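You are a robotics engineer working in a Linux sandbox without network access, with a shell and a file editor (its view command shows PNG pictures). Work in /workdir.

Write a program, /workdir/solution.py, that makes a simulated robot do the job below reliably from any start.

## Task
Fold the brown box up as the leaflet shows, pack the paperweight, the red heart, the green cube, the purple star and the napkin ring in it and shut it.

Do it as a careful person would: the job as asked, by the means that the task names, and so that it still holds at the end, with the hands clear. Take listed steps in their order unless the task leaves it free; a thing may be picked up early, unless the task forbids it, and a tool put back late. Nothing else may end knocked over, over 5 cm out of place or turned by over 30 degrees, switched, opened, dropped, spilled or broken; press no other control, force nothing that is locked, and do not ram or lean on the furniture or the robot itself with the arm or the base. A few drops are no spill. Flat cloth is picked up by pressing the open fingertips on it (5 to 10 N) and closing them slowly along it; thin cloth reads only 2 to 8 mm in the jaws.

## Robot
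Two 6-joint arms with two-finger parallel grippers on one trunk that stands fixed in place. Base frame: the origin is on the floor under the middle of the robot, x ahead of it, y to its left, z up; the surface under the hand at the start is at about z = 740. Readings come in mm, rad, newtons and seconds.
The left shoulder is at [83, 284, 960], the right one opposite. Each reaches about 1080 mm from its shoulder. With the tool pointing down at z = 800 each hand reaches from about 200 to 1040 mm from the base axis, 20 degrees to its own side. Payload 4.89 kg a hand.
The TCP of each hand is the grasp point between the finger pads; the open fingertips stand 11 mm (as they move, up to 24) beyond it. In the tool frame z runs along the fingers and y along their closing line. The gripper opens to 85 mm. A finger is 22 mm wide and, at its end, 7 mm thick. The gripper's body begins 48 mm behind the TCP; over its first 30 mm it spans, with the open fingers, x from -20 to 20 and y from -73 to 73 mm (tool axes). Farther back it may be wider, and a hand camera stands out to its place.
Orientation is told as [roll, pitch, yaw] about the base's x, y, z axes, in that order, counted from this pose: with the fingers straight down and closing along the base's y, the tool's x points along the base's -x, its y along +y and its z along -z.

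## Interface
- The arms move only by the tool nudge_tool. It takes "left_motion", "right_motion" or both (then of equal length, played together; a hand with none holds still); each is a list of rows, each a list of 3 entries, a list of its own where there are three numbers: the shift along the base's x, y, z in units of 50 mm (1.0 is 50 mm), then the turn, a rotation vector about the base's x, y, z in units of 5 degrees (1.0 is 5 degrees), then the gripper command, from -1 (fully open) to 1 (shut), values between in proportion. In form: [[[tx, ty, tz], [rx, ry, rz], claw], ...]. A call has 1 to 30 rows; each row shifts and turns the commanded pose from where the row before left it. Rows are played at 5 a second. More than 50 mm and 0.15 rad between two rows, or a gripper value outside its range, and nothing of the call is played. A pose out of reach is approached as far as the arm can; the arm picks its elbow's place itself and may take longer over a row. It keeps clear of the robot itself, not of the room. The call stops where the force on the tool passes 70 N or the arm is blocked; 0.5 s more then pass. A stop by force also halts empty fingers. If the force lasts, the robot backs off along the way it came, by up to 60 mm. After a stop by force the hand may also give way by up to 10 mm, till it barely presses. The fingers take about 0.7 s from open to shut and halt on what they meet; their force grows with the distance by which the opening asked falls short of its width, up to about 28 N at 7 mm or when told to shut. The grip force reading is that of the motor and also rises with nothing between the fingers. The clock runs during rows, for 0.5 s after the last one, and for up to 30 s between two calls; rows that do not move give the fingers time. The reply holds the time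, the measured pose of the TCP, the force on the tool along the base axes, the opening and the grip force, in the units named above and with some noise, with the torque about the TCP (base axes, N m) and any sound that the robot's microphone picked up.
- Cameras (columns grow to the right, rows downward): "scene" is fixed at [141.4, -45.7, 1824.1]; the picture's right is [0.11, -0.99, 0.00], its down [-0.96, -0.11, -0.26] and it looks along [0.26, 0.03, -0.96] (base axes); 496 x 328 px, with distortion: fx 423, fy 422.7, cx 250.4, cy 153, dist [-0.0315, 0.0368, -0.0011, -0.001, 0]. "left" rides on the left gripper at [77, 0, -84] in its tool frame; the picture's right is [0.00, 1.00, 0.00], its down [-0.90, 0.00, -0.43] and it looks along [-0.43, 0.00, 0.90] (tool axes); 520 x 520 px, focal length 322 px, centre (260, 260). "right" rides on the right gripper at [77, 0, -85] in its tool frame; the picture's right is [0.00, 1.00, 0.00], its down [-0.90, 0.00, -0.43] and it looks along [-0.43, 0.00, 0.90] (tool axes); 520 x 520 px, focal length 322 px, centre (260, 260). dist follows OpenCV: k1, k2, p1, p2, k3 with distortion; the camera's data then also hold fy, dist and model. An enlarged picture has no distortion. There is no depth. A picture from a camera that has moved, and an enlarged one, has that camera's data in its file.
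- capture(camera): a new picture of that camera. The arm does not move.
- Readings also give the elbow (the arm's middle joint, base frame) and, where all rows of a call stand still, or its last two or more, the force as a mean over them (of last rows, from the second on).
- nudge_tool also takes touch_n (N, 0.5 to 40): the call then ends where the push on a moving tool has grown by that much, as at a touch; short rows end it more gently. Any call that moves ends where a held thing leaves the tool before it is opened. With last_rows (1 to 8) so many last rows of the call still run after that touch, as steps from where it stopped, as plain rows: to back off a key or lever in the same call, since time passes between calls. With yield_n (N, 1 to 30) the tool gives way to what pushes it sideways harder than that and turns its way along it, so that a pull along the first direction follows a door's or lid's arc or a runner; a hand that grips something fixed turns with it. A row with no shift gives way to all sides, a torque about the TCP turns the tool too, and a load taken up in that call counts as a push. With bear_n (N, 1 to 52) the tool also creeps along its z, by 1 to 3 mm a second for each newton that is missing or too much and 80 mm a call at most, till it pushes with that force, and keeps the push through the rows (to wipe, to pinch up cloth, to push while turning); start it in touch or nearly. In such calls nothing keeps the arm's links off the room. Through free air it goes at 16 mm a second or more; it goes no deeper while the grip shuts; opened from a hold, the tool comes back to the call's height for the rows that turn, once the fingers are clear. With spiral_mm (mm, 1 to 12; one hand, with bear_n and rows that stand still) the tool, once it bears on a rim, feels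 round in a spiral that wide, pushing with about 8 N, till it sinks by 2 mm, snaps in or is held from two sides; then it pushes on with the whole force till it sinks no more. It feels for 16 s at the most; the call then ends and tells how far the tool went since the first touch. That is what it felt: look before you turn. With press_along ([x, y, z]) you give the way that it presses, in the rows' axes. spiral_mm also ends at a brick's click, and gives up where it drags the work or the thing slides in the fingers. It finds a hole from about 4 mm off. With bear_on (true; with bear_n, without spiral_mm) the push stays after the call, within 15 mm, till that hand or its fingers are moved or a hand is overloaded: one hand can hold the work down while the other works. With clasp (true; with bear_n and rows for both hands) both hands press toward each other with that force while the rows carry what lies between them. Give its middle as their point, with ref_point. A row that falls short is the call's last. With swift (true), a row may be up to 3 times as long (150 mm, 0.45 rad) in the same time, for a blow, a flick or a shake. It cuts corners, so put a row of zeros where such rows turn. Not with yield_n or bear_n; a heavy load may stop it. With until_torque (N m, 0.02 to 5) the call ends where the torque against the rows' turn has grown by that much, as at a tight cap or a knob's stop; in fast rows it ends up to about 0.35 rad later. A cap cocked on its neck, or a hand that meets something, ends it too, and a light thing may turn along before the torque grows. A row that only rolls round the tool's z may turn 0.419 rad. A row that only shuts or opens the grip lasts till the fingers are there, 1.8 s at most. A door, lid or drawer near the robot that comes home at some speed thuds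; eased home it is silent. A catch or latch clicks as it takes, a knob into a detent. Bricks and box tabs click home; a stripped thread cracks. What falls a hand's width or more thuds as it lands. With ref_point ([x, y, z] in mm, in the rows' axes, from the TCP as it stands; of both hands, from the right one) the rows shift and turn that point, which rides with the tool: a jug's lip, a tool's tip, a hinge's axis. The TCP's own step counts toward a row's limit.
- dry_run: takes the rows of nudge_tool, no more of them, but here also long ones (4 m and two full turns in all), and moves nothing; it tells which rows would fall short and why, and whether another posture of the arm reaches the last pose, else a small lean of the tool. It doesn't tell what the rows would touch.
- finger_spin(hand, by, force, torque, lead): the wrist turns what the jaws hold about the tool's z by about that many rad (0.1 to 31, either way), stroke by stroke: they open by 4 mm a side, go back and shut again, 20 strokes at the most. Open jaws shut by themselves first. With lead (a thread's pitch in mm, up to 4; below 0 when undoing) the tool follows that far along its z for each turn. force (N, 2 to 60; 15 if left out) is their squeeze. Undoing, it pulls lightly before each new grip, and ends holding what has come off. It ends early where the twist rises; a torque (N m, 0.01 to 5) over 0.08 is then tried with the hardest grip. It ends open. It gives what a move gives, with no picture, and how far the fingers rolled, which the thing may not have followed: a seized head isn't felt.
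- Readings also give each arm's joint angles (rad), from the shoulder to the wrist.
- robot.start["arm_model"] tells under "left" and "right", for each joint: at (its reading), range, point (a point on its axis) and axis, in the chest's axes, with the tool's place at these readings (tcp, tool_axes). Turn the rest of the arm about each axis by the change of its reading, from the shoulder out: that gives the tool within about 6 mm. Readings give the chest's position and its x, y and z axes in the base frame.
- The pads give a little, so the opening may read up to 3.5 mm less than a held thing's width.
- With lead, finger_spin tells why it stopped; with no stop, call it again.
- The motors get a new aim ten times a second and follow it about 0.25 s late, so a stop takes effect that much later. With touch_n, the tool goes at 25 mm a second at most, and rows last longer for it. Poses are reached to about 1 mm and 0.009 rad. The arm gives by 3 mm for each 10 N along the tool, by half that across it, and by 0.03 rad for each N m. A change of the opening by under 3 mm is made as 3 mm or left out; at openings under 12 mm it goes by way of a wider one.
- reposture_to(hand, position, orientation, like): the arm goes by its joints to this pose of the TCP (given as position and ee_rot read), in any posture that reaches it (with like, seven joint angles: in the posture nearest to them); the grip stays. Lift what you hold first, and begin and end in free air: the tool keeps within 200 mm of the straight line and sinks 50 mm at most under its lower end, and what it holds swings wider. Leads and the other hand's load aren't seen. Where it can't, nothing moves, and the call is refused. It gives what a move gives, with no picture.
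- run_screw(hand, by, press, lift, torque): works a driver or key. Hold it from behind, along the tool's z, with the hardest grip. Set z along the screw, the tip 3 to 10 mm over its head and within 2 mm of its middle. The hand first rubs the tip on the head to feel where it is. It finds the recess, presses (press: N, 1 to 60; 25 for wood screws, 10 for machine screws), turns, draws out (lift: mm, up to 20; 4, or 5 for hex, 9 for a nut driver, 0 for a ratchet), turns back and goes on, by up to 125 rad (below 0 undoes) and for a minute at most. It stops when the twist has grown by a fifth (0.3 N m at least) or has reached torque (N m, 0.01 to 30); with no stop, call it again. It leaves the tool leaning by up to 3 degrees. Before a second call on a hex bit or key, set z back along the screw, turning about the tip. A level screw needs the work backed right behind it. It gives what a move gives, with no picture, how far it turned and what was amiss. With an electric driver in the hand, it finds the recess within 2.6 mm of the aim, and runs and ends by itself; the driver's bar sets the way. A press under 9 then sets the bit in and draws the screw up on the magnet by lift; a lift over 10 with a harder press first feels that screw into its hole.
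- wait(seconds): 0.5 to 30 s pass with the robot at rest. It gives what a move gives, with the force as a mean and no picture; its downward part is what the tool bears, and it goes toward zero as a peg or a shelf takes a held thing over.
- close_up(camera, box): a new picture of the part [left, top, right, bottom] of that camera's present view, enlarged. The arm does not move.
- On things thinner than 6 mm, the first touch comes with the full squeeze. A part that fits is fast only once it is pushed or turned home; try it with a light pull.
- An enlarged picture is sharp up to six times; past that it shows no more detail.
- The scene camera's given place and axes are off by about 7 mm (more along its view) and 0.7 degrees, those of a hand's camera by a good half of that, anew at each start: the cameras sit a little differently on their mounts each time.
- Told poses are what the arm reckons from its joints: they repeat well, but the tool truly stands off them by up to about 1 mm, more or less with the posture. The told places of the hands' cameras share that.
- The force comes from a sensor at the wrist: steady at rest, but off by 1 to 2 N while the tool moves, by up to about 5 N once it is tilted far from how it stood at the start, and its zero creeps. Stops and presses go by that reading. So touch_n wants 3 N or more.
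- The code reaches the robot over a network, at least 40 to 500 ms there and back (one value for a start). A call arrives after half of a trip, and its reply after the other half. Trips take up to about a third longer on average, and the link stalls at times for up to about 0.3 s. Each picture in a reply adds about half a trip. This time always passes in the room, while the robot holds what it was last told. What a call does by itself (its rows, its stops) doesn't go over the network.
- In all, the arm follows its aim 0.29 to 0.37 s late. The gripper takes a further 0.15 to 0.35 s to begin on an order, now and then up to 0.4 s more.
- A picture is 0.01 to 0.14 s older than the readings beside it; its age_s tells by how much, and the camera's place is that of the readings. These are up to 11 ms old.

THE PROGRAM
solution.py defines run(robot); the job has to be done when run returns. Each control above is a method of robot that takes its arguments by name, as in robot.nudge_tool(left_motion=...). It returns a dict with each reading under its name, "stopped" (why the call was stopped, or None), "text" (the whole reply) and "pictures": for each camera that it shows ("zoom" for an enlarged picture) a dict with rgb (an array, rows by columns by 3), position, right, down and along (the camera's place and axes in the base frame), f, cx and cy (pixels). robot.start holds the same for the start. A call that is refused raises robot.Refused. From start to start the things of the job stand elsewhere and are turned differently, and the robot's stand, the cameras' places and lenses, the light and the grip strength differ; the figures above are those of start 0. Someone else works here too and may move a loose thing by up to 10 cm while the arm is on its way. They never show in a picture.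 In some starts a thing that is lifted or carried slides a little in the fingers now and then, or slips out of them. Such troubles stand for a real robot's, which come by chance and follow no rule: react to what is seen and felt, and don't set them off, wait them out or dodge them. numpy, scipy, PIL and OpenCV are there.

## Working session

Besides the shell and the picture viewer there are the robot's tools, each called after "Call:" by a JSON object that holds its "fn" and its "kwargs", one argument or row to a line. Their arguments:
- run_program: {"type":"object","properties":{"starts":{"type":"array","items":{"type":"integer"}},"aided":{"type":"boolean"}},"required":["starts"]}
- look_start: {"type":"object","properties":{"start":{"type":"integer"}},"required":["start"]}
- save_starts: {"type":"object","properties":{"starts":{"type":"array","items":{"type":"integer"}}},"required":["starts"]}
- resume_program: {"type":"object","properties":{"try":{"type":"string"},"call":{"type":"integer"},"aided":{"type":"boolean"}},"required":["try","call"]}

Start 0 reads:
time: 0.0
left_position: [587.4, 374.7, 1020.0]
left_ee_rot: [0.0, 0.002, 0.0]
left_ft_force: [0.0, 0.0, 0.0]
left_torque: [0.0, 0.0, 0.0]
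left_width: 85.3
left_gripper_force: 0.2
left_joint angles: [-0.171, 0.093, 0.0, 1.792, 1.883, 1.571, -0.169]
left_elbow: [100.0, 420.4, 1383.1]
right_position: [624.6, -107.1, 1013.3]
right_ee_rot: [0.0, 0.0, 0.0]
right_ft_force: [0.0, 0.0, 0.0]
right_torque: [0.0, 0.0, 0.0]
right_width: 85.3
right_gripper_force: 0.0
right_joint angles: [0.297, 0.368, 0.0, 1.464, 1.831, 1.571, 0.297]
right_elbow: [204.0, -369.0, 1357.0]
chest position: [-0.1, 0.0, 960.0]
chest axes: [[1.0, 0.0, 0.0], [0.0, 1.0, 0.0], [0.0, 0.0, 1.0]]
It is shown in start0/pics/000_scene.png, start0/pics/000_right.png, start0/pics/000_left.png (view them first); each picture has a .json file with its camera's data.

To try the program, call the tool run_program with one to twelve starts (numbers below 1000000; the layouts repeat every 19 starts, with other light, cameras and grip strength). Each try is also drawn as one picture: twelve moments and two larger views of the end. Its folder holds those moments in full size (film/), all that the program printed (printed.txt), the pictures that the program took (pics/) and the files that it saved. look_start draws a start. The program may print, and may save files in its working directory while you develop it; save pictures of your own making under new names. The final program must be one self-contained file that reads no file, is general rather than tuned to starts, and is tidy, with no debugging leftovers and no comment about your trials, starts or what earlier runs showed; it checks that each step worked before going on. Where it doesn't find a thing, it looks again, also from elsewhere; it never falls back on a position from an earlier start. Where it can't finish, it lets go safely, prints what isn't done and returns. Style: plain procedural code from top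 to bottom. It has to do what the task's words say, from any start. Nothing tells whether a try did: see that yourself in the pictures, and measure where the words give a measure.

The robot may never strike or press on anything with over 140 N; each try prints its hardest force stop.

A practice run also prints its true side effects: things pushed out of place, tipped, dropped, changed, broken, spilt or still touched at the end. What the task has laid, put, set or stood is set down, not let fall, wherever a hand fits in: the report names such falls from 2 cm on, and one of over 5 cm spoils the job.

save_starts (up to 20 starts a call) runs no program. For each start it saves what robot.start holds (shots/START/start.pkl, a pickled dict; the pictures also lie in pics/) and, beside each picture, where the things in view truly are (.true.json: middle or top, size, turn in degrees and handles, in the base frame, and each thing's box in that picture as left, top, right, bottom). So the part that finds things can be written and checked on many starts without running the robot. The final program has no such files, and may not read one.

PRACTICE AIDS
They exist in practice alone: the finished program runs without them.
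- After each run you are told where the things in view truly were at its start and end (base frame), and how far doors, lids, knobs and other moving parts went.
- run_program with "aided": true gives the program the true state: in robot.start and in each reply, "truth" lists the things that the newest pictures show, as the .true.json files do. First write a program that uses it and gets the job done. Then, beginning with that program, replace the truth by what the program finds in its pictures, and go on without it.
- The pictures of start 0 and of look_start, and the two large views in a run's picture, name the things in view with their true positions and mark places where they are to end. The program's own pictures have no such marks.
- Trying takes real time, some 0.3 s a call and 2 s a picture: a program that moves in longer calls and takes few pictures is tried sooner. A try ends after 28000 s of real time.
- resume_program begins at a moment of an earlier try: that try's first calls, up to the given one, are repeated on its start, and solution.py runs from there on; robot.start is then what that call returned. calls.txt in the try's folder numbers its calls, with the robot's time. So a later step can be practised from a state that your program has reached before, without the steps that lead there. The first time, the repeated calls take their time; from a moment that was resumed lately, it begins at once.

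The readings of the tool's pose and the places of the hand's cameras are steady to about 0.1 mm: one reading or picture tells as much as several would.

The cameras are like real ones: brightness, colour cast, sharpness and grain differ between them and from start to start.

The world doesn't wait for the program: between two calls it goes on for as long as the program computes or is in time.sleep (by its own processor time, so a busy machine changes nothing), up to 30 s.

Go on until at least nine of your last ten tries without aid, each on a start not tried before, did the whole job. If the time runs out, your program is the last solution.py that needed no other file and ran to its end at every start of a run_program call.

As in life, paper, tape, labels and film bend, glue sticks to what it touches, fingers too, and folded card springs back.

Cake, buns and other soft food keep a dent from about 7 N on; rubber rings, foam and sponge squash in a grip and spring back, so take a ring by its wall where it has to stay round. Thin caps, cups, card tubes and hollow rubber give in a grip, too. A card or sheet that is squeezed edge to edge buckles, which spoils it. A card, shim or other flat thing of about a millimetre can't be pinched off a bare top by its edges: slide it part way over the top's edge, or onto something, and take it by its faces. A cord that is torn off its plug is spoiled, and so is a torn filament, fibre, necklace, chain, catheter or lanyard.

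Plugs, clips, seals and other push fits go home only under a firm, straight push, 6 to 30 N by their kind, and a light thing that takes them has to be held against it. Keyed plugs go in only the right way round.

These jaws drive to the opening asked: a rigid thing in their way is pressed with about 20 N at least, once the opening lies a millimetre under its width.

```bash
cd /workdir; ls -laR . | head -50; cat start0/pics/*.json; nproc; free -g; python3 -V; python3 -c "import numpy, scipy, cv2, PIL; print(numpy.__version__, scipy.__version__, cv2.__version__, PIL.__version__)"
```

```text
.:
total 16
drwxr-xr-x  4 agent agent 4096 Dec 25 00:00 .
drwxr-xr-x 22 root  root  4096 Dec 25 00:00 ..
drwxr-xr-x  2 agent agent 4096 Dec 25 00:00 pics
drwxr-xr-x  3 agent agent 4096 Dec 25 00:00 start0

./pics:
total 8
drwxr-xr-x 2 agent agent 4096 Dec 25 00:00 .
drwxr-xr-x 4 agent agent 4096 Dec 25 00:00 ..

./start0:
total 12
drwxr-xr-x 3 agent agent 4096 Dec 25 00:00 .
drwxr-xr-x 4 agent agent 4096 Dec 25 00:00 ..
drwxr-xr-x 2 agent agent 4096 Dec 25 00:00 pics

./start0/pics:
total 976
drwxr-xr-x 2 agent agent   4096 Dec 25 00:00 .
drwxr-xr-x 3 agent agent   4096 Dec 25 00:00 ..
-rw-r--r-- 1 agent agent    195 Jan  1  1970 000_left.json
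-rw-r--r-- 1 agent agent 380586 Jan  1  1970 000_left.png
-rw-r--r-- 1 agent agent    196 Jan  1  1970 000_right.json
-rw-r--r-- 1 agent agent 349101 Jan  1  1970 000_right.png
-rw-r--r-- 1 agent agent    273 Jan  1  1970 000_scene.json
-rw-r--r-- 1 agent agent 243942 Jan  1  1970 000_scene.png
{"position": [510.7, 375.9, 1104.9], "right": [-0.0006, 1.0, -0.0015], "down": [0.9033, 0.0012, 0.4291], "along": [0.4291, -0.0011, -0.9033], "f": 321.8, "cx": 260.0, "cy": 260.0, "age_s": 0.048}{"position": [547.8, -107.5, 1098.4], "right": [-0.0005, 1.0, -0.0018], "down": [0.9028, 0.0013, 0.4299], "along": [0.4299, -0.0014, -0.9028], "f": 321.8, "cx": 260.0, "cy": 260.0, "age_s": 0.032}{"position": [141.4, -45.7, 1824.1], "right": [0.1094, -0.994, 0.0], "down": [-0.959, -0.1055, -0.2631], "along": [0.2615, 0.0288, -0.9648], "f": 423.0, "cx": 250.4, "cy": 153.0, "fy": 422.7, "dist": [-0.0315, 0.0368, -0.0011, -0.001, 0], "model": "radial", "age_s": 0.059}2
               total        used        free      shared  buff/cache   available
Mem:               3           0           3           0           0           3
Swap:              0           0           0
Python 3.13.15
2.3.5 1.16.1 4.12.0 12.3.0
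```

View /workdir/start0/pics/000_scene.png

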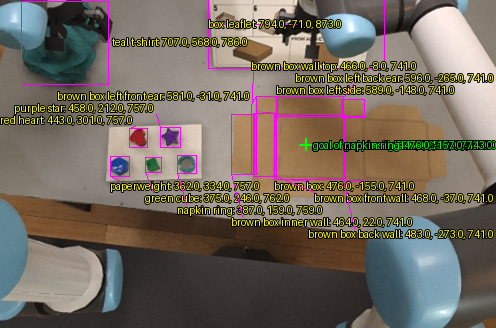

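View /workdir/start0/pics/000_right.png

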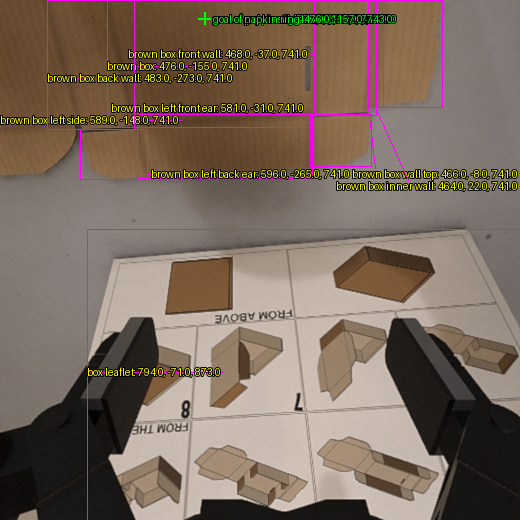

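View /workdir/start0/pics/000_left.png

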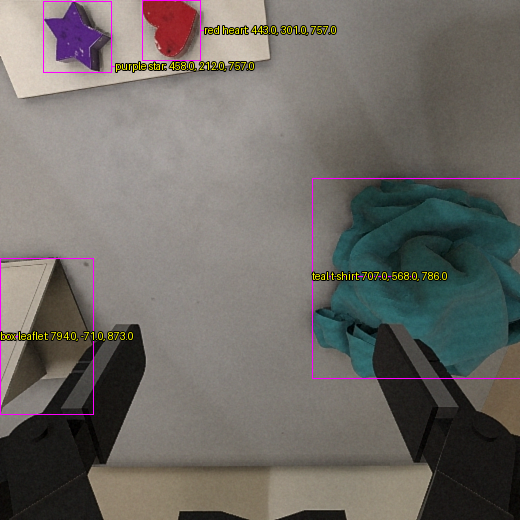

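Call:
{"fn": "save_starts", "kwargs": {
  "starts": [0,1,2,3,4,5,6,7,8,9,10,11,12,13,14,15,16,17,18]
}}

```text
shots/0: start.pkl, pics/000_scene.true.json, pics/000_right.true.json, pics/000_left.true.json
shots/1: start.pkl, pics/000_scene.true.json, pics/000_right.true.json, pics/000_left.true.json
shots/2: start.pkl, pics/000_scene.true.json, pics/000_right.true.json, pics/000_left.true.json
shots/3: start.pkl, pics/000_scene.true.json, pics/000_right.true.json, pics/000_left.true.json
shots/4: start.pkl, pics/000_scene.true.json, pics/000_right.true.json, pics/000_left.true.json
shots/5: start.pkl, pics/000_scene.true.json, pics/000_right.true.json, pics/000_left.true.json
shots/6: start.pkl, pics/000_scene.true.json, pics/000_right.true.json, pics/000_left.true.json
shots/7: start.pkl, pics/000_scene.true.json, pics/000_right.true.json, pics/000_left.true.json
shots/8: start.pkl, pics/000_scene.true.json, pics/000_right.true.json, pics/000_left.true.json
shots/9: start.pkl, pics/000_scene.true.json, pics/000_right.true.json, pics/000_left.true.json
shots/10: start.pkl, pics/000_scene.true.json, pics/000_right.true.json, pics/000_left.true.json
shots/11: start.pkl, pics/000_scene.true.json, pics/000_right.true.json, pics/000_left.true.json
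shots/12: start.pkl, pics/000_scene.true.json, pics/000_right.true.json, pics/000_left.true.json
shots/13: start.pkl, pics/000_scene.true.json, pics/000_right.true.json, pics/000_left.true.json
shots/14: start.pkl, pics/000_scene.true.json, pics/000_right.true.json, pics/000_left.true.json
shots/15: start.pkl, pics/000_scene.true.json, pics/000_right.true.json, pics/000_left.true.json
shots/16: start.pkl, pics/000_scene.true.json, pics/000_right.true.json, pics/000_left.true.json
shots/17: start.pkl, pics/000_scene.true.json, pics/000_right.true.json, pics/000_left.true.json
shots/18: start.pkl, pics/000_scene.true.json, pics/000_right.true.json, pics/000_left.true.json
```

```bash
cd /workdir; ls -R shots/0; cat shots/0/pics/000_scene.true.json; python3 -c "
import pickle
s=pickle.load(open('shots/0/start.pkl','rb'))
for k,v in s.items():
    if k=='pictures':
        for c,p in v.items(): print(c,{a:(b if a!='rgb' else b.shape) for a,b in p.items()})
    else: print(k,repr(v))
"
```

```text
shots/0:
pics
start.pkl

shots/0/pics:
000_left.json
000_left.png
000_left.true.json
000_right.json
000_right.png
000_right.true.json
000_scene.json
000_scene.png
000_scene.true.json
{"time_s": 0.0, "things": [{"name": "brown box", "centre": [476.0, -155.0, 741.0], "size": [173.0, 183.0, 3.0], "yaw": -176.0, "tilt": 0, "foot_top_z": [740.0, 743.0], "box": [274, 114, 344, 179]}, {"name": "paperweight", "centre": [362.0, 334.0, 757.0], "size": [49.0, 42.0, 19.0], "yaw": -172.0, "tilt": 0, "foot_top_z": [748.0, 767.0], "box": [110, 156, 129, 176]}, {"name": "brown box inside", "top": [476.0, -157.0, 743.0], "size": [146.0, 146.0], "yaw": -176.0}, {"name": "red heart", "centre": [443.0, 301.0, 757.0], "size": [48.0, 44.0, 18.0], "yaw": -161.0, "tilt": 0, "foot_top_z": [748.0, 766.0],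 "box": [129, 128, 147, 147]}, {"name": "green cube", "centre": [375.0, 246.0, 762.0], "size": [28.0, 28.0, 28.0], "yaw": -150.0, "tilt": 0, "foot_top_z": [748.0, 776.0], "box": [145, 157, 161, 172]}, {"name": "purple star", "centre": [458.0, 212.0, 757.0], "size": [51.0, 49.0, 18.0], "yaw": -139.0, "tilt": 0, "foot_top_z": [748.0, 766.0], "box": [160, 127, 180, 147]}, {"name": "napkin ring", "centre": [387.0, 159.0, 759.0], "size": [45.0, 45.0, 22.0], "yaw": -128.0, "tilt": 0, "foot_top_z": [748.0, 770.0], "box": [177, 155, 196, 173]}, {"name": "box leaflet", "centre": [794.0, -71.0, 873.0], "size": [420.0, 193.0, 265.0], "yaw": -85.0, "tilt": 0, "foot_top_z": [740.0, 1005.0], "box": [208, -24, 384, 68]}, {"name": "brown box left side", "centre": [589.0, -148.0, 741.0], "moves": "turns", "axis": [0.06, -1.0, 0.0], "pivot": [562.0, -150.0, 741.0], "now": 0.0, "shut_open": [90.0, 0.0], "box": [276, 96, 343, 116]}, {"name": "brown box left front ear", "centre": [581.0, -31.0, 741.0], "handles": [[569.0, -9.0, 741.0]], "moves": "turns", "axis": [1.0, 0.06, 0.0], "pivot": [584.0, -60.0, 741.0], "now": -0.0, "shut_open": [90.0, 0.0], "box": [256, 96, 277, 113]}, {"name": "brown box left back ear", "centre": [596.0, -265.0, 741.0], "handles": [[587.0, -289.0, 741.0]], "moves": "turns", "axis": [-1.0, -0.06, 0.0], "pivot": [595.0, -236.0, 741.0], "now": 0.0, "shut_open": [90.0, 0.0], "box": [342, 99, 364, 117]}, {"name": "brown box front wall", "centre": [468.0, -37.0, 741.0], "moves": "turns", "axis": [1.0, 0.06, 0.0], "pivot": [470.0, -64.0, 741.0], "now": -0.0, "shut_open": [90.0, 0.0], "box": [253, 113, 276, 176]}, {"name": "teal t-shirt", "centre": [707.0, 568.0, 786.0], "corners": [[588.0, 500.0, 744.0], [818.0, 466.0, 743.0], [797.0, 601.0, 741.0], [633.0, 666.0, 745.0]],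 "top_z": 875.0, "own_corners": [[712.0, 596.0, 786.0], [614.0, 558.0, 741.0], [690.0, 594.0, 741.0], [780.0, 449.0, 741.0]], "lies_open": 0.12, "neck": [695.0, 539.0, 747.0], "box": [21, 1, 108, 84]}, {"name": "brown box wall top", "centre": [466.0, -8.0, 741.0], "moves": "turns", "axis": [1.0, 0.06, 0.0], "pivot": [467.0, -11.0, 741.0], "now": -0.0, "shut_open": [90.0, 0.0], "box": [251, 114, 256, 174]}, {"name": "brown box inner wall", "centre": [464.0, 22.0, 741.0], "handles": [[463.0, 40.0, 741.0]], "moves": "turns", "axis": [1.0, 0.06, 0.0], "pivot": [466.0, -4.0, 741.0], "now": -0.0, "shut_open": [90.0, 0.0], "box": [231, 114, 254, 174]}, {"name": "brown box back wall", "centre": [483.0, -273.0, 741.0], "moves": "turns", "axis": [-1.0, -0.06, 0.0], "pivot": [482.0, -247.0, 741.0], "now": -0.0, "shut_open": [90.0, 0.0], "box": [343, 116, 365, 180]}]}stopped None
text 'time: 0.0\nleft_position: [587.4, 374.7, 1020.0]\nleft_ee_rot: [0.0, 0.002, 0.0]\nleft_ft_force: [0.0, 0.0, 0.0]\nleft_torque: [0.0, 0.0, 0.0]\nleft_width: 85.3\nleft_gripper_force: 0.2\nleft_joint angles: [-0.171, 0.093, 0.0, 1.792, 1.883, 1.571, -0.169]\nleft_elbow: [100.0, 420.4, 1383.1]\nright_position: [624.6, -107.1, 1013.3]\nright_ee_rot: [0.0, 0.0, 0.0]\nright_ft_force: [0.0, 0.0, 0.0]\nright_torque: [0.0, 0.0, 0.0]\nright_width: 85.3\nright_gripper_force: 0.0\nright_joint angles: [0.297, 0.368, 0.0, 1.464, 1.831, 1.571, 0.297]\nright_elbow: [204.0, -369.0, 1357.0]\nchest position: [-0.1, 0.0, 960.0]\nchest axes: [[1.0, 0.0, 0.0], [0.0, 1.0, 0.0], [0.0, 0.0, 1.0]]'
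time 0.0
left_position [587.4, 374.7, 1020.0]
left_ee_rot [0.0, 0.002, 0.0]
left_ft_force [0.0, 0.0, 0.0]
left_torque [0.0, 0.0, 0.0]
left_width 85.3
left_gripper_force 0.2
left_joint angles [-0.171, 0.093, 0.0, 1.792, 1.883, 1.571, -0.169]
left_elbow [100.0, 420.4, 1383.1]
right_position [624.6, -107.1, 1013.3]
right_ee_rot [0.0, 0.0, 0.0]
right_ft_force [0.0, 0.0, 0.0]
right_torque [0.0, 0.0, 0.0]
right_width 85.3
right_gripper_force 0.0
right_joint angles [0.297, 0.368, 0.0, 1.464, 1.831, 1.571, 0.297]
right_elbow [204.0, -369.0, 1357.0]
chest position [-0.1, 0.0, 960.0]
chest axes [[1.0, 0.0, 0.0], [0.0, 1.0, 0.0], [0.0, 0.0, 1.0]]
scene {'position': array([ 141.4,  -45.7, 1824.1]), 'right': array([ 0.1094, -0.994 ,  0.    ]), 'down': array([-0.959 , -0.1055, -0.2631]), 'along': array([ 0.2615,  0.0288, -0.9648]), 'f': 423.0, 'cx': 250.4, 'cy': 153.0, 'fy': 422.7, 'dist': array([-0.0315,  0.0368, -0.0011, -0.001 ,  0.    ]), 'model': 'radial', 'age_s': 0.059, 'rgb': (328, 496, 3)}
right {'position': array([ 547.8, -107.5, 1098.4]), 'right': array([-5.0e-04,  1.0e+00, -1.8e-03]), 'down': array([0.9028, 0.0013, 0.4299]), 'along': array([ 0.4299, -0.0014, -0.9028]), 'f': 321.8, 'cx': 260.0, 'cy': 260.0, 'age_s': 0.032, 'rgb': (520, 520, 3)}
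left {'position': array([ 510.7,  375.9, 1104.9]), 'right': array([-6.0e-04,  1.0e+00, -1.5e-03]), 'down': array([0.9033, 0.0012, 0.4291]), 'along': array([ 0.4291, -0.0011, -0.9033]), 'f': 321.8, 'cx': 260.0, 'cy': 260.0, 'age_s': 0.048, 'rgb': (520, 520, 3)}
arm_model {'left': {'at': [-0.17034, 0.09303, 0.0, 1.79176, 1.88356, 1.57097, -0.17], 'range': [[-2.96706, 2.96706], [-1.65806, 1.95477], [0.0, 0.0], [0.03491, 2.86234], [-1.15192, 4.76475], [-2.96706, 2.96706], [-3.05433, 3.05433]], 'point': [[60.0, 420.0, 0.0], [83.4, 284.0, 0.0], [83.4, 284.0, 0.0], [100.1, 419.8, 423.2], [467.5, 483.0, 302.1], [489.0, 357.8, 302.1], [587.5, 374.7, 202.0]], 'axis': [[0.0, 0.0, -1.0], [-0.1695, 0.9855, 0.0], [0.0, 0.0, 0.0], [-0.1695, 0.9855, 0.0], [0.1695, -0.9855, 0.0], [0.9855, 0.1695, -0.0012], [0.0012, 0.0001, 1.0]], 'slides': [False, False, False, False, False, False, False], 'tcp': [587.3, 374.7, 59.9], 'tool_axes': [[-1.0, -0.0003, 0.0012], [-0.0003, 1.0, -0.0001], [-0.0012, -0.0001, -1.0]]}, 'right': {'at': [0.29688, 0.36774, 0.0, 1.46433, 1.83155, 1.5708, 0.29671], 'range': [[-2.96706, 2.96706], [-1.65806, 1.95477], [0.0, 0.0], [0.03491, 2.86234], [-1.15192, 4.76475], [-2.96706, 2.96706], [-3.05433, 3.05433]], 'point': [[60.0, -420.0, 0.0], [19.6, -288.0, 0.0], [19.6, -288.0, 0.0], [204.1, -368.6, 396.6], [566.2, -257.8, 295.4], [529.1, -136.4, 295.4], [624.6, -107.1, 195.3]], 'axis': [[0.0, 0.0, 1.0], [-0.2925, 0.9563, 0.0], [0.0, 0.0, 0.0], [-0.2925, 0.9563, 0.0], [0.2925, -0.9563, 0.0], [-0.9563, -0.2925, 0.0004], [-0.0003, -0.0002, -1.0]], 'slides': [False, False, False, False, False, False, False], 'tcp': [624.6, -107.2, 53.3], 'tool_axes': [[-1.0, -0.0002, 0.0003], [-0.0002, 1.0, -0.0002], [-0.0003, -0.0002, -1.0]]}}
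```

```bash
cd /workdir; mkdir -p view; python3 -c "
import pickle, numpy as np, cv2
ims=[]
for i in range(19):
    s=pickle.load(open(f'shots/{i}/start.pkl','rb'))
    im=s['pictures']['scene']['rgb'].copy()
    print(i,im.shape, s['pictures']['scene']['position'], s['pictures']['scene']['f'],s['left_position'],s['right_position'])
    im=cv2.resize(im,(496,328))
    cv2.putText(im,str(i),(5,20),0,0.7,(255,255,0),2)
    ims.append(im)
ims.append(ims[0]*0)
for n,(a,b) in enumerate([(0,9),(9,18)]):
    g=np.vstack([np.hstack(ims[r:r+3]) for r in range(a,b,3)])
    cv2.imwrite(f'view/all{n}.png',g[...,::-1])
"
```

```text
0 (328, 496, 3) [ 141.4  -45.7 1824.1] 423.0 [587.4, 374.7, 1020.0] [624.6, -107.1, 1013.3]
1 (328, 496, 3) [ 155.5  174.  2161. ] 447.7 [630.2, 332.0, 1010.3] [608.5, -132.0, 1068.5]
2 (328, 496, 3) [ 166.9  -61.7 1798.9] 341.7 [523.2, 200.8, 1067.9] [654.0, -327.3, 1013.9]
3 (328, 496, 3) [ 204.4 -814.7 1527.5] 442.6 [651.6, 422.8, 1077.2] [533.7, -171.1, 1073.7]
4 (328, 496, 3) [ 140.1  296.6 1617.5] 395.1 [582.7, 254.5, 1035.9] [578.3, -149.3, 1058.6]
5 (328, 496, 3) [ 239.1   65.9 1792.3] 354.2 [521.1, 206.6, 1035.4] [647.3, -297.0, 1077.1]
6 (328, 496, 3) [ 102.3    8.1 1835.9] 421.6 [522.3, 433.6, 1003.4] [540.4, -148.3, 1024.2]
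7 (328, 496, 3) [ 121.  -575.4 1382.3] 386.0 [427.3, 505.2, 1056.5] [559.3, -41.2, 1046.9]
8 (328, 496, 3) [ -80.5   69.1 2127.1] 447.7 [608.0, 376.2, 1056.7] [541.8, -144.0, 991.4]
9 (328, 496, 3) [ 190.2  129.7 2143.9] 441.1 [511.3, 229.5, 1059.9] [546.6, -125.6, 1053.3]
10 (328, 496, 3) [  196.2 -1079.9  1761.4] 400.4 [561.0, 234.6, 975.2] [622.2, -194.8, 992.6]
11 (328, 496, 3) [ 311.1  194.1 1874.5] 435.4 [606.3, 482.7, 976.9] [543.2, -136.4, 1077.8]
12 (328, 496, 3) [ 131.6   49.6 2143.3] 447.7 [626.3, 280.0, 994.3] [540.9, -146.3, 1072.8]
13 (328, 496, 3) [ 204.4  -95.8 1856.9] 447.7 [467.0, 427.0, 1002.2] [642.8, -68.0, 979.5]
14 (328, 496, 3) [   6.2 -827.2 1515.6] 447.7 [521.3, 206.8, 1035.0] [575.6, -265.0, 1019.5]
15 (328, 496, 3) [ 243.6   49.1 1817.7] 342.1 [580.1, 315.0, 1004.7] [652.9, -281.8, 1004.4]
16 (328, 496, 3) [   33.  -1255.4  1578.2] 447.7 [701.3, 290.8, 978.4] [592.7, -248.3, 1056.1]
17 (328, 496, 3) [ 175.7   95.1 1766.9] 320.9 [525.0, 195.1, 1031.1] [711.4, -296.0, 994.6]
18 (328, 496, 3) [  259.8 -1091.5  1637.3] 447.7 [596.4, 430.0, 994.0] [558.3, -53.3, 1044.6]
```

View /workdir/view/all0.png

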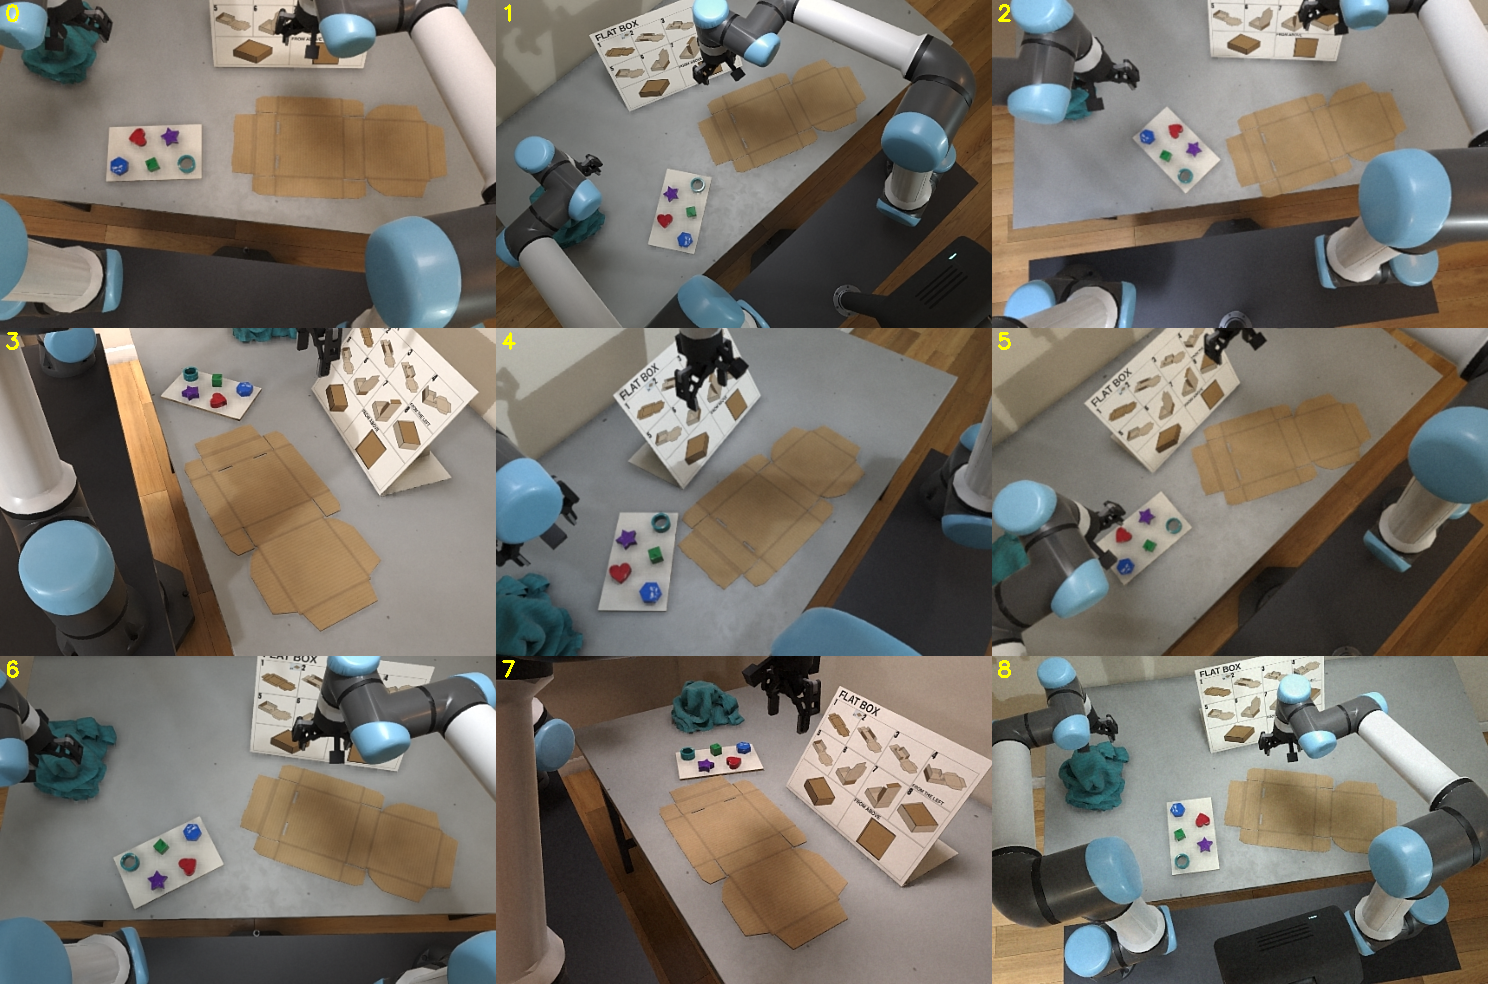

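View /workdir/view/all1.png

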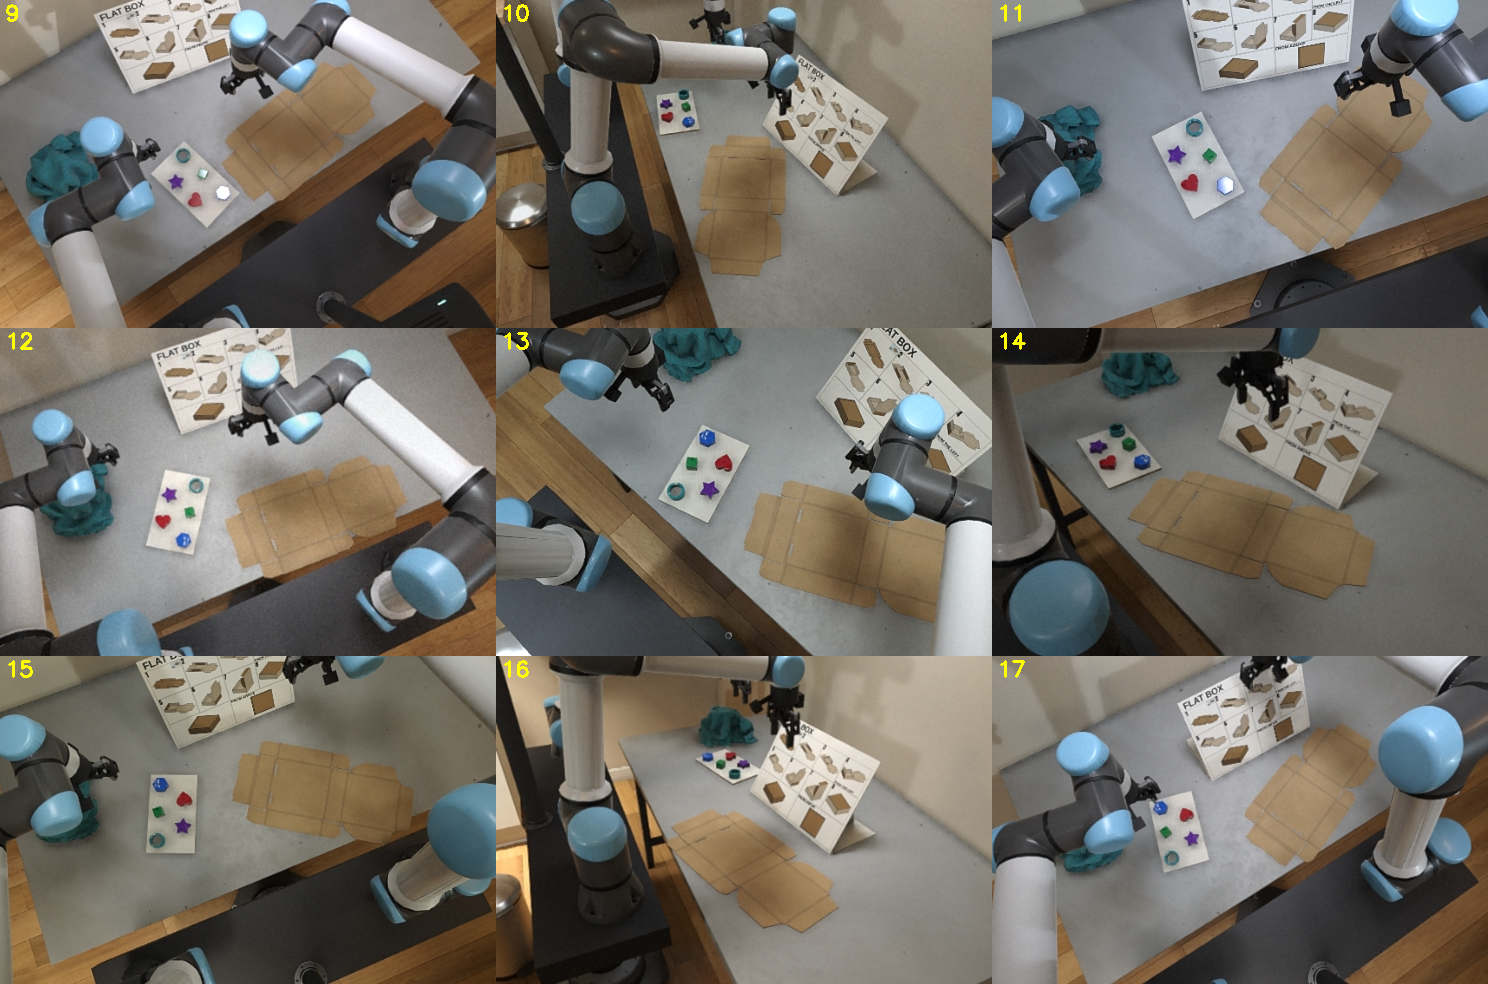

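```bash
cd /workdir; python3 -c "
import json
for i in range(19):
    T={}
    for c in ['scene','left','right']:
        for t in json.load(open(f'shots/{i}/pics/000_{c}.true.json'))['things']: T[t['name']]=t
    print('==',i)
    for n,t in T.items():
        if 'moves' in t: continue
        print('   ',n,t.get('centre',t.get('top')),t.get('size'),t.get('yaw'),t.get('foot_top_z'))
"
```

```text
== 0
    brown box [476.0, -155.0, 741.0] [173.0, 183.0, 3.0] -176.0 [740.0, 743.0]
    paperweight [362.0, 334.0, 757.0] [49.0, 42.0, 19.0] -172.0 [748.0, 767.0]
    brown box inside [476.0, -157.0, 743.0] [146.0, 146.0] -176.0 None
    red heart [443.0, 301.0, 757.0] [48.0, 44.0, 18.0] -161.0 [748.0, 766.0]
    green cube [375.0, 246.0, 762.0] [28.0, 28.0, 28.0] -150.0 [748.0, 776.0]
    purple star [458.0, 212.0, 757.0] [51.0, 49.0, 18.0] -139.0 [748.0, 766.0]
    napkin ring [387.0, 159.0, 759.0] [45.0, 45.0, 22.0] -128.0 [748.0, 770.0]
    box leaflet [794.0, -71.0, 873.0] [420.0, 193.0, 265.0] -85.0 [740.0, 1005.0]
    teal t-shirt [707.0, 568.0, 786.0] None None None
== 1
    brown box [503.0, -208.0, 741.0] [173.0, 183.0, 3.0] 161.0 [740.0, 743.0]
    paperweight [374.0, 239.0, 757.0] [49.0, 42.0, 19.0] -144.0 [748.0, 767.0]
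    brown box inside [503.0, -209.0, 743.0] [146.0, 146.0] 161.0 None
    red heart [461.0, 249.0, 757.0] [48.0, 44.0, 18.0] -133.0 [748.0, 766.0]
    green cube [426.0, 168.0, 762.0] [28.0, 28.0, 28.0] -122.0 [748.0, 776.0]
    purple star [516.0, 177.0, 757.0] [51.0, 49.0, 18.0] -111.0 [748.0, 766.0]
    napkin ring [478.0, 97.0, 759.0] [45.0, 45.0, 22.0] -100.0 [748.0, 770.0]
    teal t-shirt [707.0, 468.0, 786.0] None None None
    box leaflet [857.0, -128.0, 873.0] [420.0, 193.0, 265.0] -108.0 [740.0, 1005.0]
    small carrying board [457.0, 191.0, 744.0] [150.0, 250.0, 8.0] -144.0 [740.0, 748.0]
== 2
    brown box [414.0, -248.0, 741.0] [173.0, 183.0, 3.0] -169.0 [740.0, 743.0]
    paperweight [490.0, 208.0, 757.0] [49.0, 42.0, 19.0] 128.0 [748.0, 767.0]
    brown box inside [414.0, -250.0, 743.0] [146.0, 146.0] -169.0 None
    red heart [503.0, 121.0, 757.0] [48.0, 44.0, 18.0] 139.0 [748.0, 766.0]
    green cube [421.0, 154.0, 762.0] [28.0, 28.0, 28.0] 150.0 [748.0, 776.0]
    purple star [432.0, 65.0, 757.0] [51.0, 49.0, 18.0] 161.0 [748.0, 766.0]
    napkin ring [351.0, 100.0, 759.0] [45.0, 45.0, 22.0] 172.0 [748.0, 770.0]
    box leaflet [806.0, -243.0, 873.0] [420.0, 193.0, 265.0] -100.0 [740.0, 1005.0]
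    small carrying board [444.0, 124.0, 744.0] [150.0, 250.0, 8.0] 128.0 [740.0, 748.0]
== 3
    brown box [436.0, -164.0, 741.0] [173.0, 183.0, 3.0] -172.0 [740.0, 743.0]
    paperweight [517.0, 177.0, 757.0] [49.0, 42.0, 19.0] 46.0 [748.0, 767.0]
    brown box inside [436.0, -166.0, 743.0] [146.0, 146.0] -172.0 None
    red heart [433.0, 152.0, 757.0] [48.0, 44.0, 18.0] 57.0 [748.0, 766.0]
    green cube [453.0, 238.0, 762.0] [28.0, 28.0, 28.0] 68.0 [748.0, 776.0]
    purple star [366.0, 214.0, 757.0] [51.0, 49.0, 18.0] 79.0 [748.0, 766.0]
    napkin ring [389.0, 299.0, 759.0] [45.0, 45.0, 22.0] 90.0 [748.0, 770.0]
    teal t-shirt [707.0, 518.0, 786.0] None None None
    box leaflet [791.0, -82.0, 873.0] [420.0, 193.0, 265.0] -93.0 [740.0, 1005.0]
== 4
    brown box [436.0, -138.0, 741.0] [173.0, 183.0, 3.0] 173.0 [740.0, 743.0]
    paperweight [501.0, 179.0, 757.0] [49.0, 42.0, 19.0] -144.0 [748.0, 767.0]
    brown box inside [436.0, -140.0, 743.0] [146.0, 146.0] 173.0 None
    red heart [587.0, 189.0, 757.0] [48.0, 44.0, 18.0] -133.0 [748.0, 766.0]
    green cube [553.0, 108.0, 762.0] [28.0, 28.0, 28.0] -122.0 [748.0, 776.0]
    purple star [643.0, 117.0, 757.0] [51.0, 49.0, 18.0] -111.0 [748.0, 766.0]
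    napkin ring [605.0, 38.0, 759.0] [45.0, 45.0, 22.0] -100.0 [748.0, 770.0]
    teal t-shirt [657.0, 418.0, 786.0] None None None
    small carrying board [584.0, 131.0, 744.0] [150.0, 250.0, 8.0] -144.0 [740.0, 748.0]
    box leaflet [757.0, -275.0, 873.0] [420.0, 193.0, 265.0] -84.0 [740.0, 1005.0]
== 5
    brown box [496.0, -262.0, 741.0] [173.0, 183.0, 3.0] 155.0 [740.0, 743.0]
    paperweight [507.0, 263.0, 757.0] [49.0, 42.0, 19.0] 178.0 [748.0, 767.0]
    brown box inside [495.0, -263.0, 743.0] [146.0, 146.0] 155.0 None
    red heart [581.0, 217.0, 757.0] [48.0, 44.0, 18.0] -171.0 [748.0, 766.0]
    green cube [504.0, 175.0, 762.0] [28.0, 28.0, 28.0] -160.0 [748.0, 776.0]
    purple star [579.0, 126.0, 757.0] [51.0, 49.0, 18.0] -149.0 [748.0, 766.0]
    napkin ring [500.0, 87.0, 759.0] [45.0, 45.0, 22.0] -138.0 [748.0, 770.0]
    small carrying board [542.0, 173.0, 744.0] [150.0, 250.0, 8.0] 178.0 [740.0, 748.0]
    box leaflet [793.0, -172.0, 873.0] [420.0, 193.0, 265.0] -84.0 [740.0, 1005.0]
== 6
    brown box [458.0, -176.0, 741.0] [173.0, 183.0, 3.0] 160.0 [740.0, 743.0]
    paperweight [431.0, 166.0, 757.0] [49.0, 42.0, 19.0] 26.0 [748.0, 767.0]
    brown box inside [457.0, -178.0, 743.0] [146.0, 146.0] 160.0 None
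    red heart [343.0, 171.0, 757.0] [48.0, 44.0, 18.0] 37.0 [748.0, 766.0]
    green cube [392.0, 245.0, 762.0] [28.0, 28.0, 28.0] 48.0 [748.0, 776.0]
    purple star [302.0, 252.0, 757.0] [51.0, 49.0, 18.0] 59.0 [748.0, 766.0]
    napkin ring [353.0, 324.0, 759.0] [45.0, 45.0, 22.0] 70.0 [748.0, 770.0]
    teal t-shirt [657.0, 518.0, 786.0] None None None
    box leaflet [733.0, -212.0, 873.0] [420.0, 193.0, 265.0] -99.0 [740.0, 1005.0]
== 7
    brown box [477.0, 54.0, 741.0] [173.0, 183.0, 3.0] 178.0 [740.0, 743.0]
    paperweight [692.0, 328.0, 757.0] [49.0, 42.0, 19.0] 70.0 [748.0, 767.0]
    brown box inside [477.0, 53.0, 743.0] [146.0, 146.0] 178.0 None
    red heart [626.0, 271.0, 757.0] [48.0, 44.0, 18.0] 81.0 [748.0, 766.0]
    green cube [609.0, 358.0, 762.0] [28.0, 28.0, 28.0] 92.0 [748.0, 776.0]
    purple star [539.0, 301.0, 757.0] [51.0, 49.0, 18.0] 103.0 [748.0, 766.0]
    napkin ring [527.0, 388.0, 759.0] [45.0, 45.0, 22.0] 114.0 [748.0, 770.0]
    box leaflet [780.0, -109.0, 873.0] [420.0, 193.0, 265.0] -92.0 [740.0, 1005.0]
== 8
    brown box [455.0, -165.0, 741.0] [173.0, 183.0, 3.0] 165.0 [740.0, 743.0]
    paperweight [495.0, 196.0, 757.0] [49.0, 42.0, 19.0] 89.0 [748.0, 767.0]
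    brown box inside [454.0, -167.0, 743.0] [146.0, 146.0] 165.0 None
    red heart [451.0, 121.0, 757.0] [48.0, 44.0, 18.0] 100.0 [748.0, 766.0]
    green cube [407.0, 197.0, 762.0] [28.0, 28.0, 28.0] 111.0 [748.0, 776.0]
    purple star [360.0, 120.0, 757.0] [51.0, 49.0, 18.0] 122.0 [748.0, 766.0]
    napkin ring [319.0, 198.0, 759.0] [45.0, 45.0, 22.0] 133.0 [748.0, 770.0]
    teal t-shirt [657.0, 468.0, 786.0] None None None
    box leaflet [817.0, -134.0, 873.0] [420.0, 193.0, 265.0] -83.0 [740.0, 1005.0]
== 9
    brown box [404.0, -183.0, 741.0] [173.0, 183.0, 3.0] -173.0 [740.0, 743.0]
    paperweight [375.0, 76.0, 757.0] [49.0, 42.0, 19.0] -77.0 [748.0, 767.0]
    brown box inside [404.0, -185.0, 743.0] [146.0, 146.0] -173.0 None
    red heart [400.0, 159.0, 757.0] [48.0, 44.0, 18.0] -66.0 [748.0, 766.0]
    green cube [460.0, 95.0, 762.0] [28.0, 28.0, 28.0] -55.0 [748.0, 776.0]
    purple star [488.0, 181.0, 757.0] [51.0, 49.0, 18.0] -44.0 [748.0, 766.0]
    napkin ring [546.0, 115.0, 759.0] [45.0, 45.0, 22.0] -33.0 [748.0, 770.0]
    small carrying board [452.0, 132.0, 744.0] [150.0, 250.0, 8.0] -77.0 [740.0, 748.0]
    box leaflet [875.0, -83.0, 873.0] [420.0, 193.0, 265.0] -101.0 [740.0, 1005.0]
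== 10
    brown box [499.0, -239.0, 741.0] [173.0, 183.0, 3.0] 155.0 [740.0, 743.0]
    paperweight [390.0, 86.0, 757.0] [49.0, 42.0, 19.0] -8.0 [748.0, 767.0]
    brown box inside [499.0, -241.0, 743.0] [146.0, 146.0] 155.0 None
    red heart [321.0, 140.0, 757.0] [48.0, 44.0, 18.0] 3.0 [748.0, 766.0]
    green cube [403.0, 174.0, 762.0] [28.0, 28.0, 28.0] 14.0 [748.0, 776.0]
    purple star [333.0, 230.0, 757.0] [51.0, 49.0, 18.0] 25.0 [748.0, 766.0]
    napkin ring [415.0, 261.0, 759.0] [45.0, 45.0, 22.0] 36.0 [748.0, 770.0]
    box leaflet [797.0, -198.0, 873.0] [420.0, 193.0, 265.0] -77.0 [740.0, 1005.0]
    small carrying board [365.0, 179.0, 744.0] [150.0, 250.0, 8.0] -8.0 [740.0, 748.0]
== 11
    brown box [440.0, -99.0, 741.0] [173.0, 183.0, 3.0] -148.0 [740.0, 743.0]
    paperweight [492.0, 177.0, 757.0] [49.0, 42.0, 19.0] -79.0 [748.0, 767.0]
    brown box inside [441.0, -100.0, 743.0] [146.0, 146.0] -148.0 None
    red heart [521.0, 260.0, 757.0] [48.0, 44.0, 18.0] -68.0 [748.0, 766.0]
    green cube [579.0, 193.0, 762.0] [28.0, 28.0, 28.0] -57.0 [748.0, 776.0]
    purple star [610.0, 278.0, 757.0] [51.0, 49.0, 18.0] -46.0 [748.0, 766.0]
    napkin ring [666.0, 209.0, 759.0] [45.0, 45.0, 22.0] -35.0 [748.0, 770.0]
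    teal t-shirt [707.0, 568.0, 786.0] None None None
    small carrying board [572.0, 231.0, 744.0] [150.0, 250.0, 8.0] -79.0 [740.0, 748.0]
== 12
    brown box [326.0, -185.0, 741.0] [173.0, 183.0, 3.0] 177.0 [740.0, 743.0]
    paperweight [403.0, 153.0, 757.0] [49.0, 42.0, 19.0] -124.0 [748.0, 767.0]
    brown box inside [326.0, -187.0, 743.0] [146.0, 146.0] 177.0 None
    red heart [481.0, 192.0, 757.0] [48.0, 44.0, 18.0] -113.0 [748.0, 766.0]
    green cube [476.0, 104.0, 762.0] [28.0, 28.0, 28.0] -102.0 [748.0, 776.0]
    purple star [558.0, 142.0, 757.0] [51.0, 49.0, 18.0] -91.0 [748.0, 766.0]
    napkin ring [549.0, 55.0, 759.0] [45.0, 45.0, 22.0] -80.0 [748.0, 770.0]
    teal t-shirt [657.0, 418.0, 786.0] None None None
    small carrying board [497.0, 135.0, 744.0] [150.0, 250.0, 8.0] -124.0 [740.0, 748.0]
    box leaflet [827.0, -176.0, 873.0] [420.0, 193.0, 265.0] -92.0 [740.0, 1005.0]
== 13
    brown box [550.0, -73.0, 741.0] [173.0, 183.0, 3.0] -154.0 [740.0, 743.0]
    paperweight [550.0, 355.0, 757.0] [49.0, 42.0, 19.0] 106.0 [748.0, 767.0]
    brown box inside [551.0, -74.0, 743.0] [146.0, 146.0] -154.0 None
    red heart [530.0, 270.0, 757.0] [48.0, 44.0, 18.0] 117.0 [748.0, 766.0]
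    green cube [466.0, 331.0, 762.0] [28.0, 28.0, 28.0] 128.0 [748.0, 776.0]
    purple star [443.0, 244.0, 757.0] [51.0, 49.0, 18.0] 139.0 [748.0, 766.0]
    napkin ring [381.0, 306.0, 759.0] [45.0, 45.0, 22.0] 150.0 [748.0, 770.0]
    small carrying board [476.0, 294.0, 744.0] [150.0, 250.0, 8.0] 106.0 [740.0, 748.0]
    box leaflet [911.0, -7.0, 873.0] [420.0, 193.0, 265.0] -103.0 [740.0, 1005.0]
== 14
    brown box [475.0, -246.0, 741.0] [173.0, 183.0, 3.0] -154.0 [740.0, 743.0]
    paperweight [449.0, 40.0, 757.0] [49.0, 42.0, 19.0] -9.0 [748.0, 767.0]
    brown box inside [476.0, -247.0, 743.0] [146.0, 146.0] -154.0 None
    red heart [381.0, 94.0, 757.0] [48.0, 44.0, 18.0] 2.0 [748.0, 766.0]
    green cube [463.0, 127.0, 762.0] [28.0, 28.0, 28.0] 13.0 [748.0, 776.0]
    purple star [393.0, 184.0, 757.0] [51.0, 49.0, 18.0] 24.0 [748.0, 766.0]
    napkin ring [476.0, 214.0, 759.0] [45.0, 45.0, 22.0] 35.0 [748.0, 770.0]
    box leaflet [790.0, -206.0, 873.0] [420.0, 193.0, 265.0] -86.0 [740.0, 1005.0]
    small carrying board [425.0, 132.0, 744.0] [150.0, 250.0, 8.0] -9.0 [740.0, 748.0]
== 15
    brown box [428.0, -198.0, 741.0] [173.0, 183.0, 3.0] 147.0 [740.0, 743.0]
    paperweight [599.0, 207.0, 757.0] [49.0, 42.0, 19.0] 68.0 [748.0, 767.0]
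    brown box inside [427.0, -199.0, 743.0] [146.0, 146.0] 147.0 None
    red heart [530.0, 153.0, 757.0] [48.0, 44.0, 18.0] 79.0 [748.0, 766.0]
    green cube [518.0, 240.0, 762.0] [28.0, 28.0, 28.0] 90.0 [748.0, 776.0]
    purple star [446.0, 187.0, 757.0] [51.0, 49.0, 18.0] 101.0 [748.0, 766.0]
    napkin ring [437.0, 274.0, 759.0] [45.0, 45.0, 22.0] 112.0 [748.0, 770.0]
    small carrying board [503.0, 205.0, 744.0] [150.0, 250.0, 8.0] 68.0 [740.0, 748.0]
    box leaflet [798.0, -90.0, 873.0] [420.0, 193.0, 265.0] -88.0 [740.0, 1005.0]
    teal t-shirt [657.0, 518.0, 786.0] None None None
== 16
    brown box [422.0, -279.0, 741.0] [173.0, 183.0, 3.0] -165.0 [740.0, 743.0]
    paperweight [552.0, 273.0, 757.0] [49.0, 42.0, 19.0] -165.0 [748.0, 767.0]
    brown box inside [422.0, -281.0, 743.0] [146.0, 146.0] -165.0 None
    red heart [636.0, 250.0, 757.0] [48.0, 44.0, 18.0] -154.0 [748.0, 766.0]
    green cube [574.0, 188.0, 762.0] [28.0, 28.0, 28.0] -143.0 [748.0, 776.0]
    purple star [660.0, 163.0, 757.0] [51.0, 49.0, 18.0] -132.0 [748.0, 766.0]
    napkin ring [596.0, 103.0, 759.0] [45.0, 45.0, 22.0] -121.0 [748.0, 770.0]
    teal t-shirt [707.0, 468.0, 786.0] None None None
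    small carrying board [611.0, 198.0, 744.0] [150.0, 250.0, 8.0] -165.0 [740.0, 748.0]
    box leaflet [735.0, -203.0, 873.0] [420.0, 193.0, 265.0] -81.0 [740.0, 1005.0]
== 17
    brown box [374.0, -252.0, 741.0] [173.0, 183.0, 3.0] -159.0 [740.0, 743.0]
    paperweight [609.0, 160.0, 757.0] [49.0, 42.0, 19.0] 75.0 [748.0, 767.0]
    brown box inside [375.0, -253.0, 743.0] [146.0, 146.0] -159.0 None
    red heart [547.0, 98.0, 757.0] [48.0, 44.0, 18.0] 86.0 [748.0, 766.0]
    green cube [524.0, 183.0, 762.0] [28.0, 28.0, 28.0] 97.0 [748.0, 776.0]
    purple star [459.0, 120.0, 757.0] [51.0, 49.0, 18.0] 108.0 [748.0, 766.0]
    napkin ring [439.0, 206.0, 759.0] [45.0, 45.0, 22.0] 119.0 [748.0, 770.0]
    box leaflet [706.0, -248.0, 873.0] [420.0, 193.0, 265.0] -90.0 [740.0, 1005.0]
    small carrying board [514.0, 146.0, 744.0] [150.0, 250.0, 8.0] 75.0 [740.0, 748.0]
    teal t-shirt [657.0, 418.0, 786.0] None None None
== 18
    brown box [501.0, -143.0, 741.0] [173.0, 183.0, 3.0] 146.0 [740.0, 743.0]
    paperweight [606.0, 132.0, 757.0] [49.0, 42.0, 19.0] -17.0 [748.0, 767.0]
    brown box inside [500.0, -144.0, 743.0] [146.0, 146.0] 146.0 None
    red heart [546.0, 195.0, 757.0] [48.0, 44.0, 18.0] -6.0 [748.0, 766.0]
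    green cube [631.0, 216.0, 762.0] [28.0, 28.0, 28.0] 5.0 [748.0, 776.0]
    purple star [570.0, 283.0, 757.0] [51.0, 49.0, 18.0] 16.0 [748.0, 766.0]
    napkin ring [657.0, 300.0, 759.0] [45.0, 45.0, 22.0] 27.0 [748.0, 770.0]
    teal t-shirt [707.0, 518.0, 786.0] None None None
    small carrying board [595.0, 227.0, 744.0] [150.0, 250.0, 8.0] -17.0 [740.0, 748.0]
```

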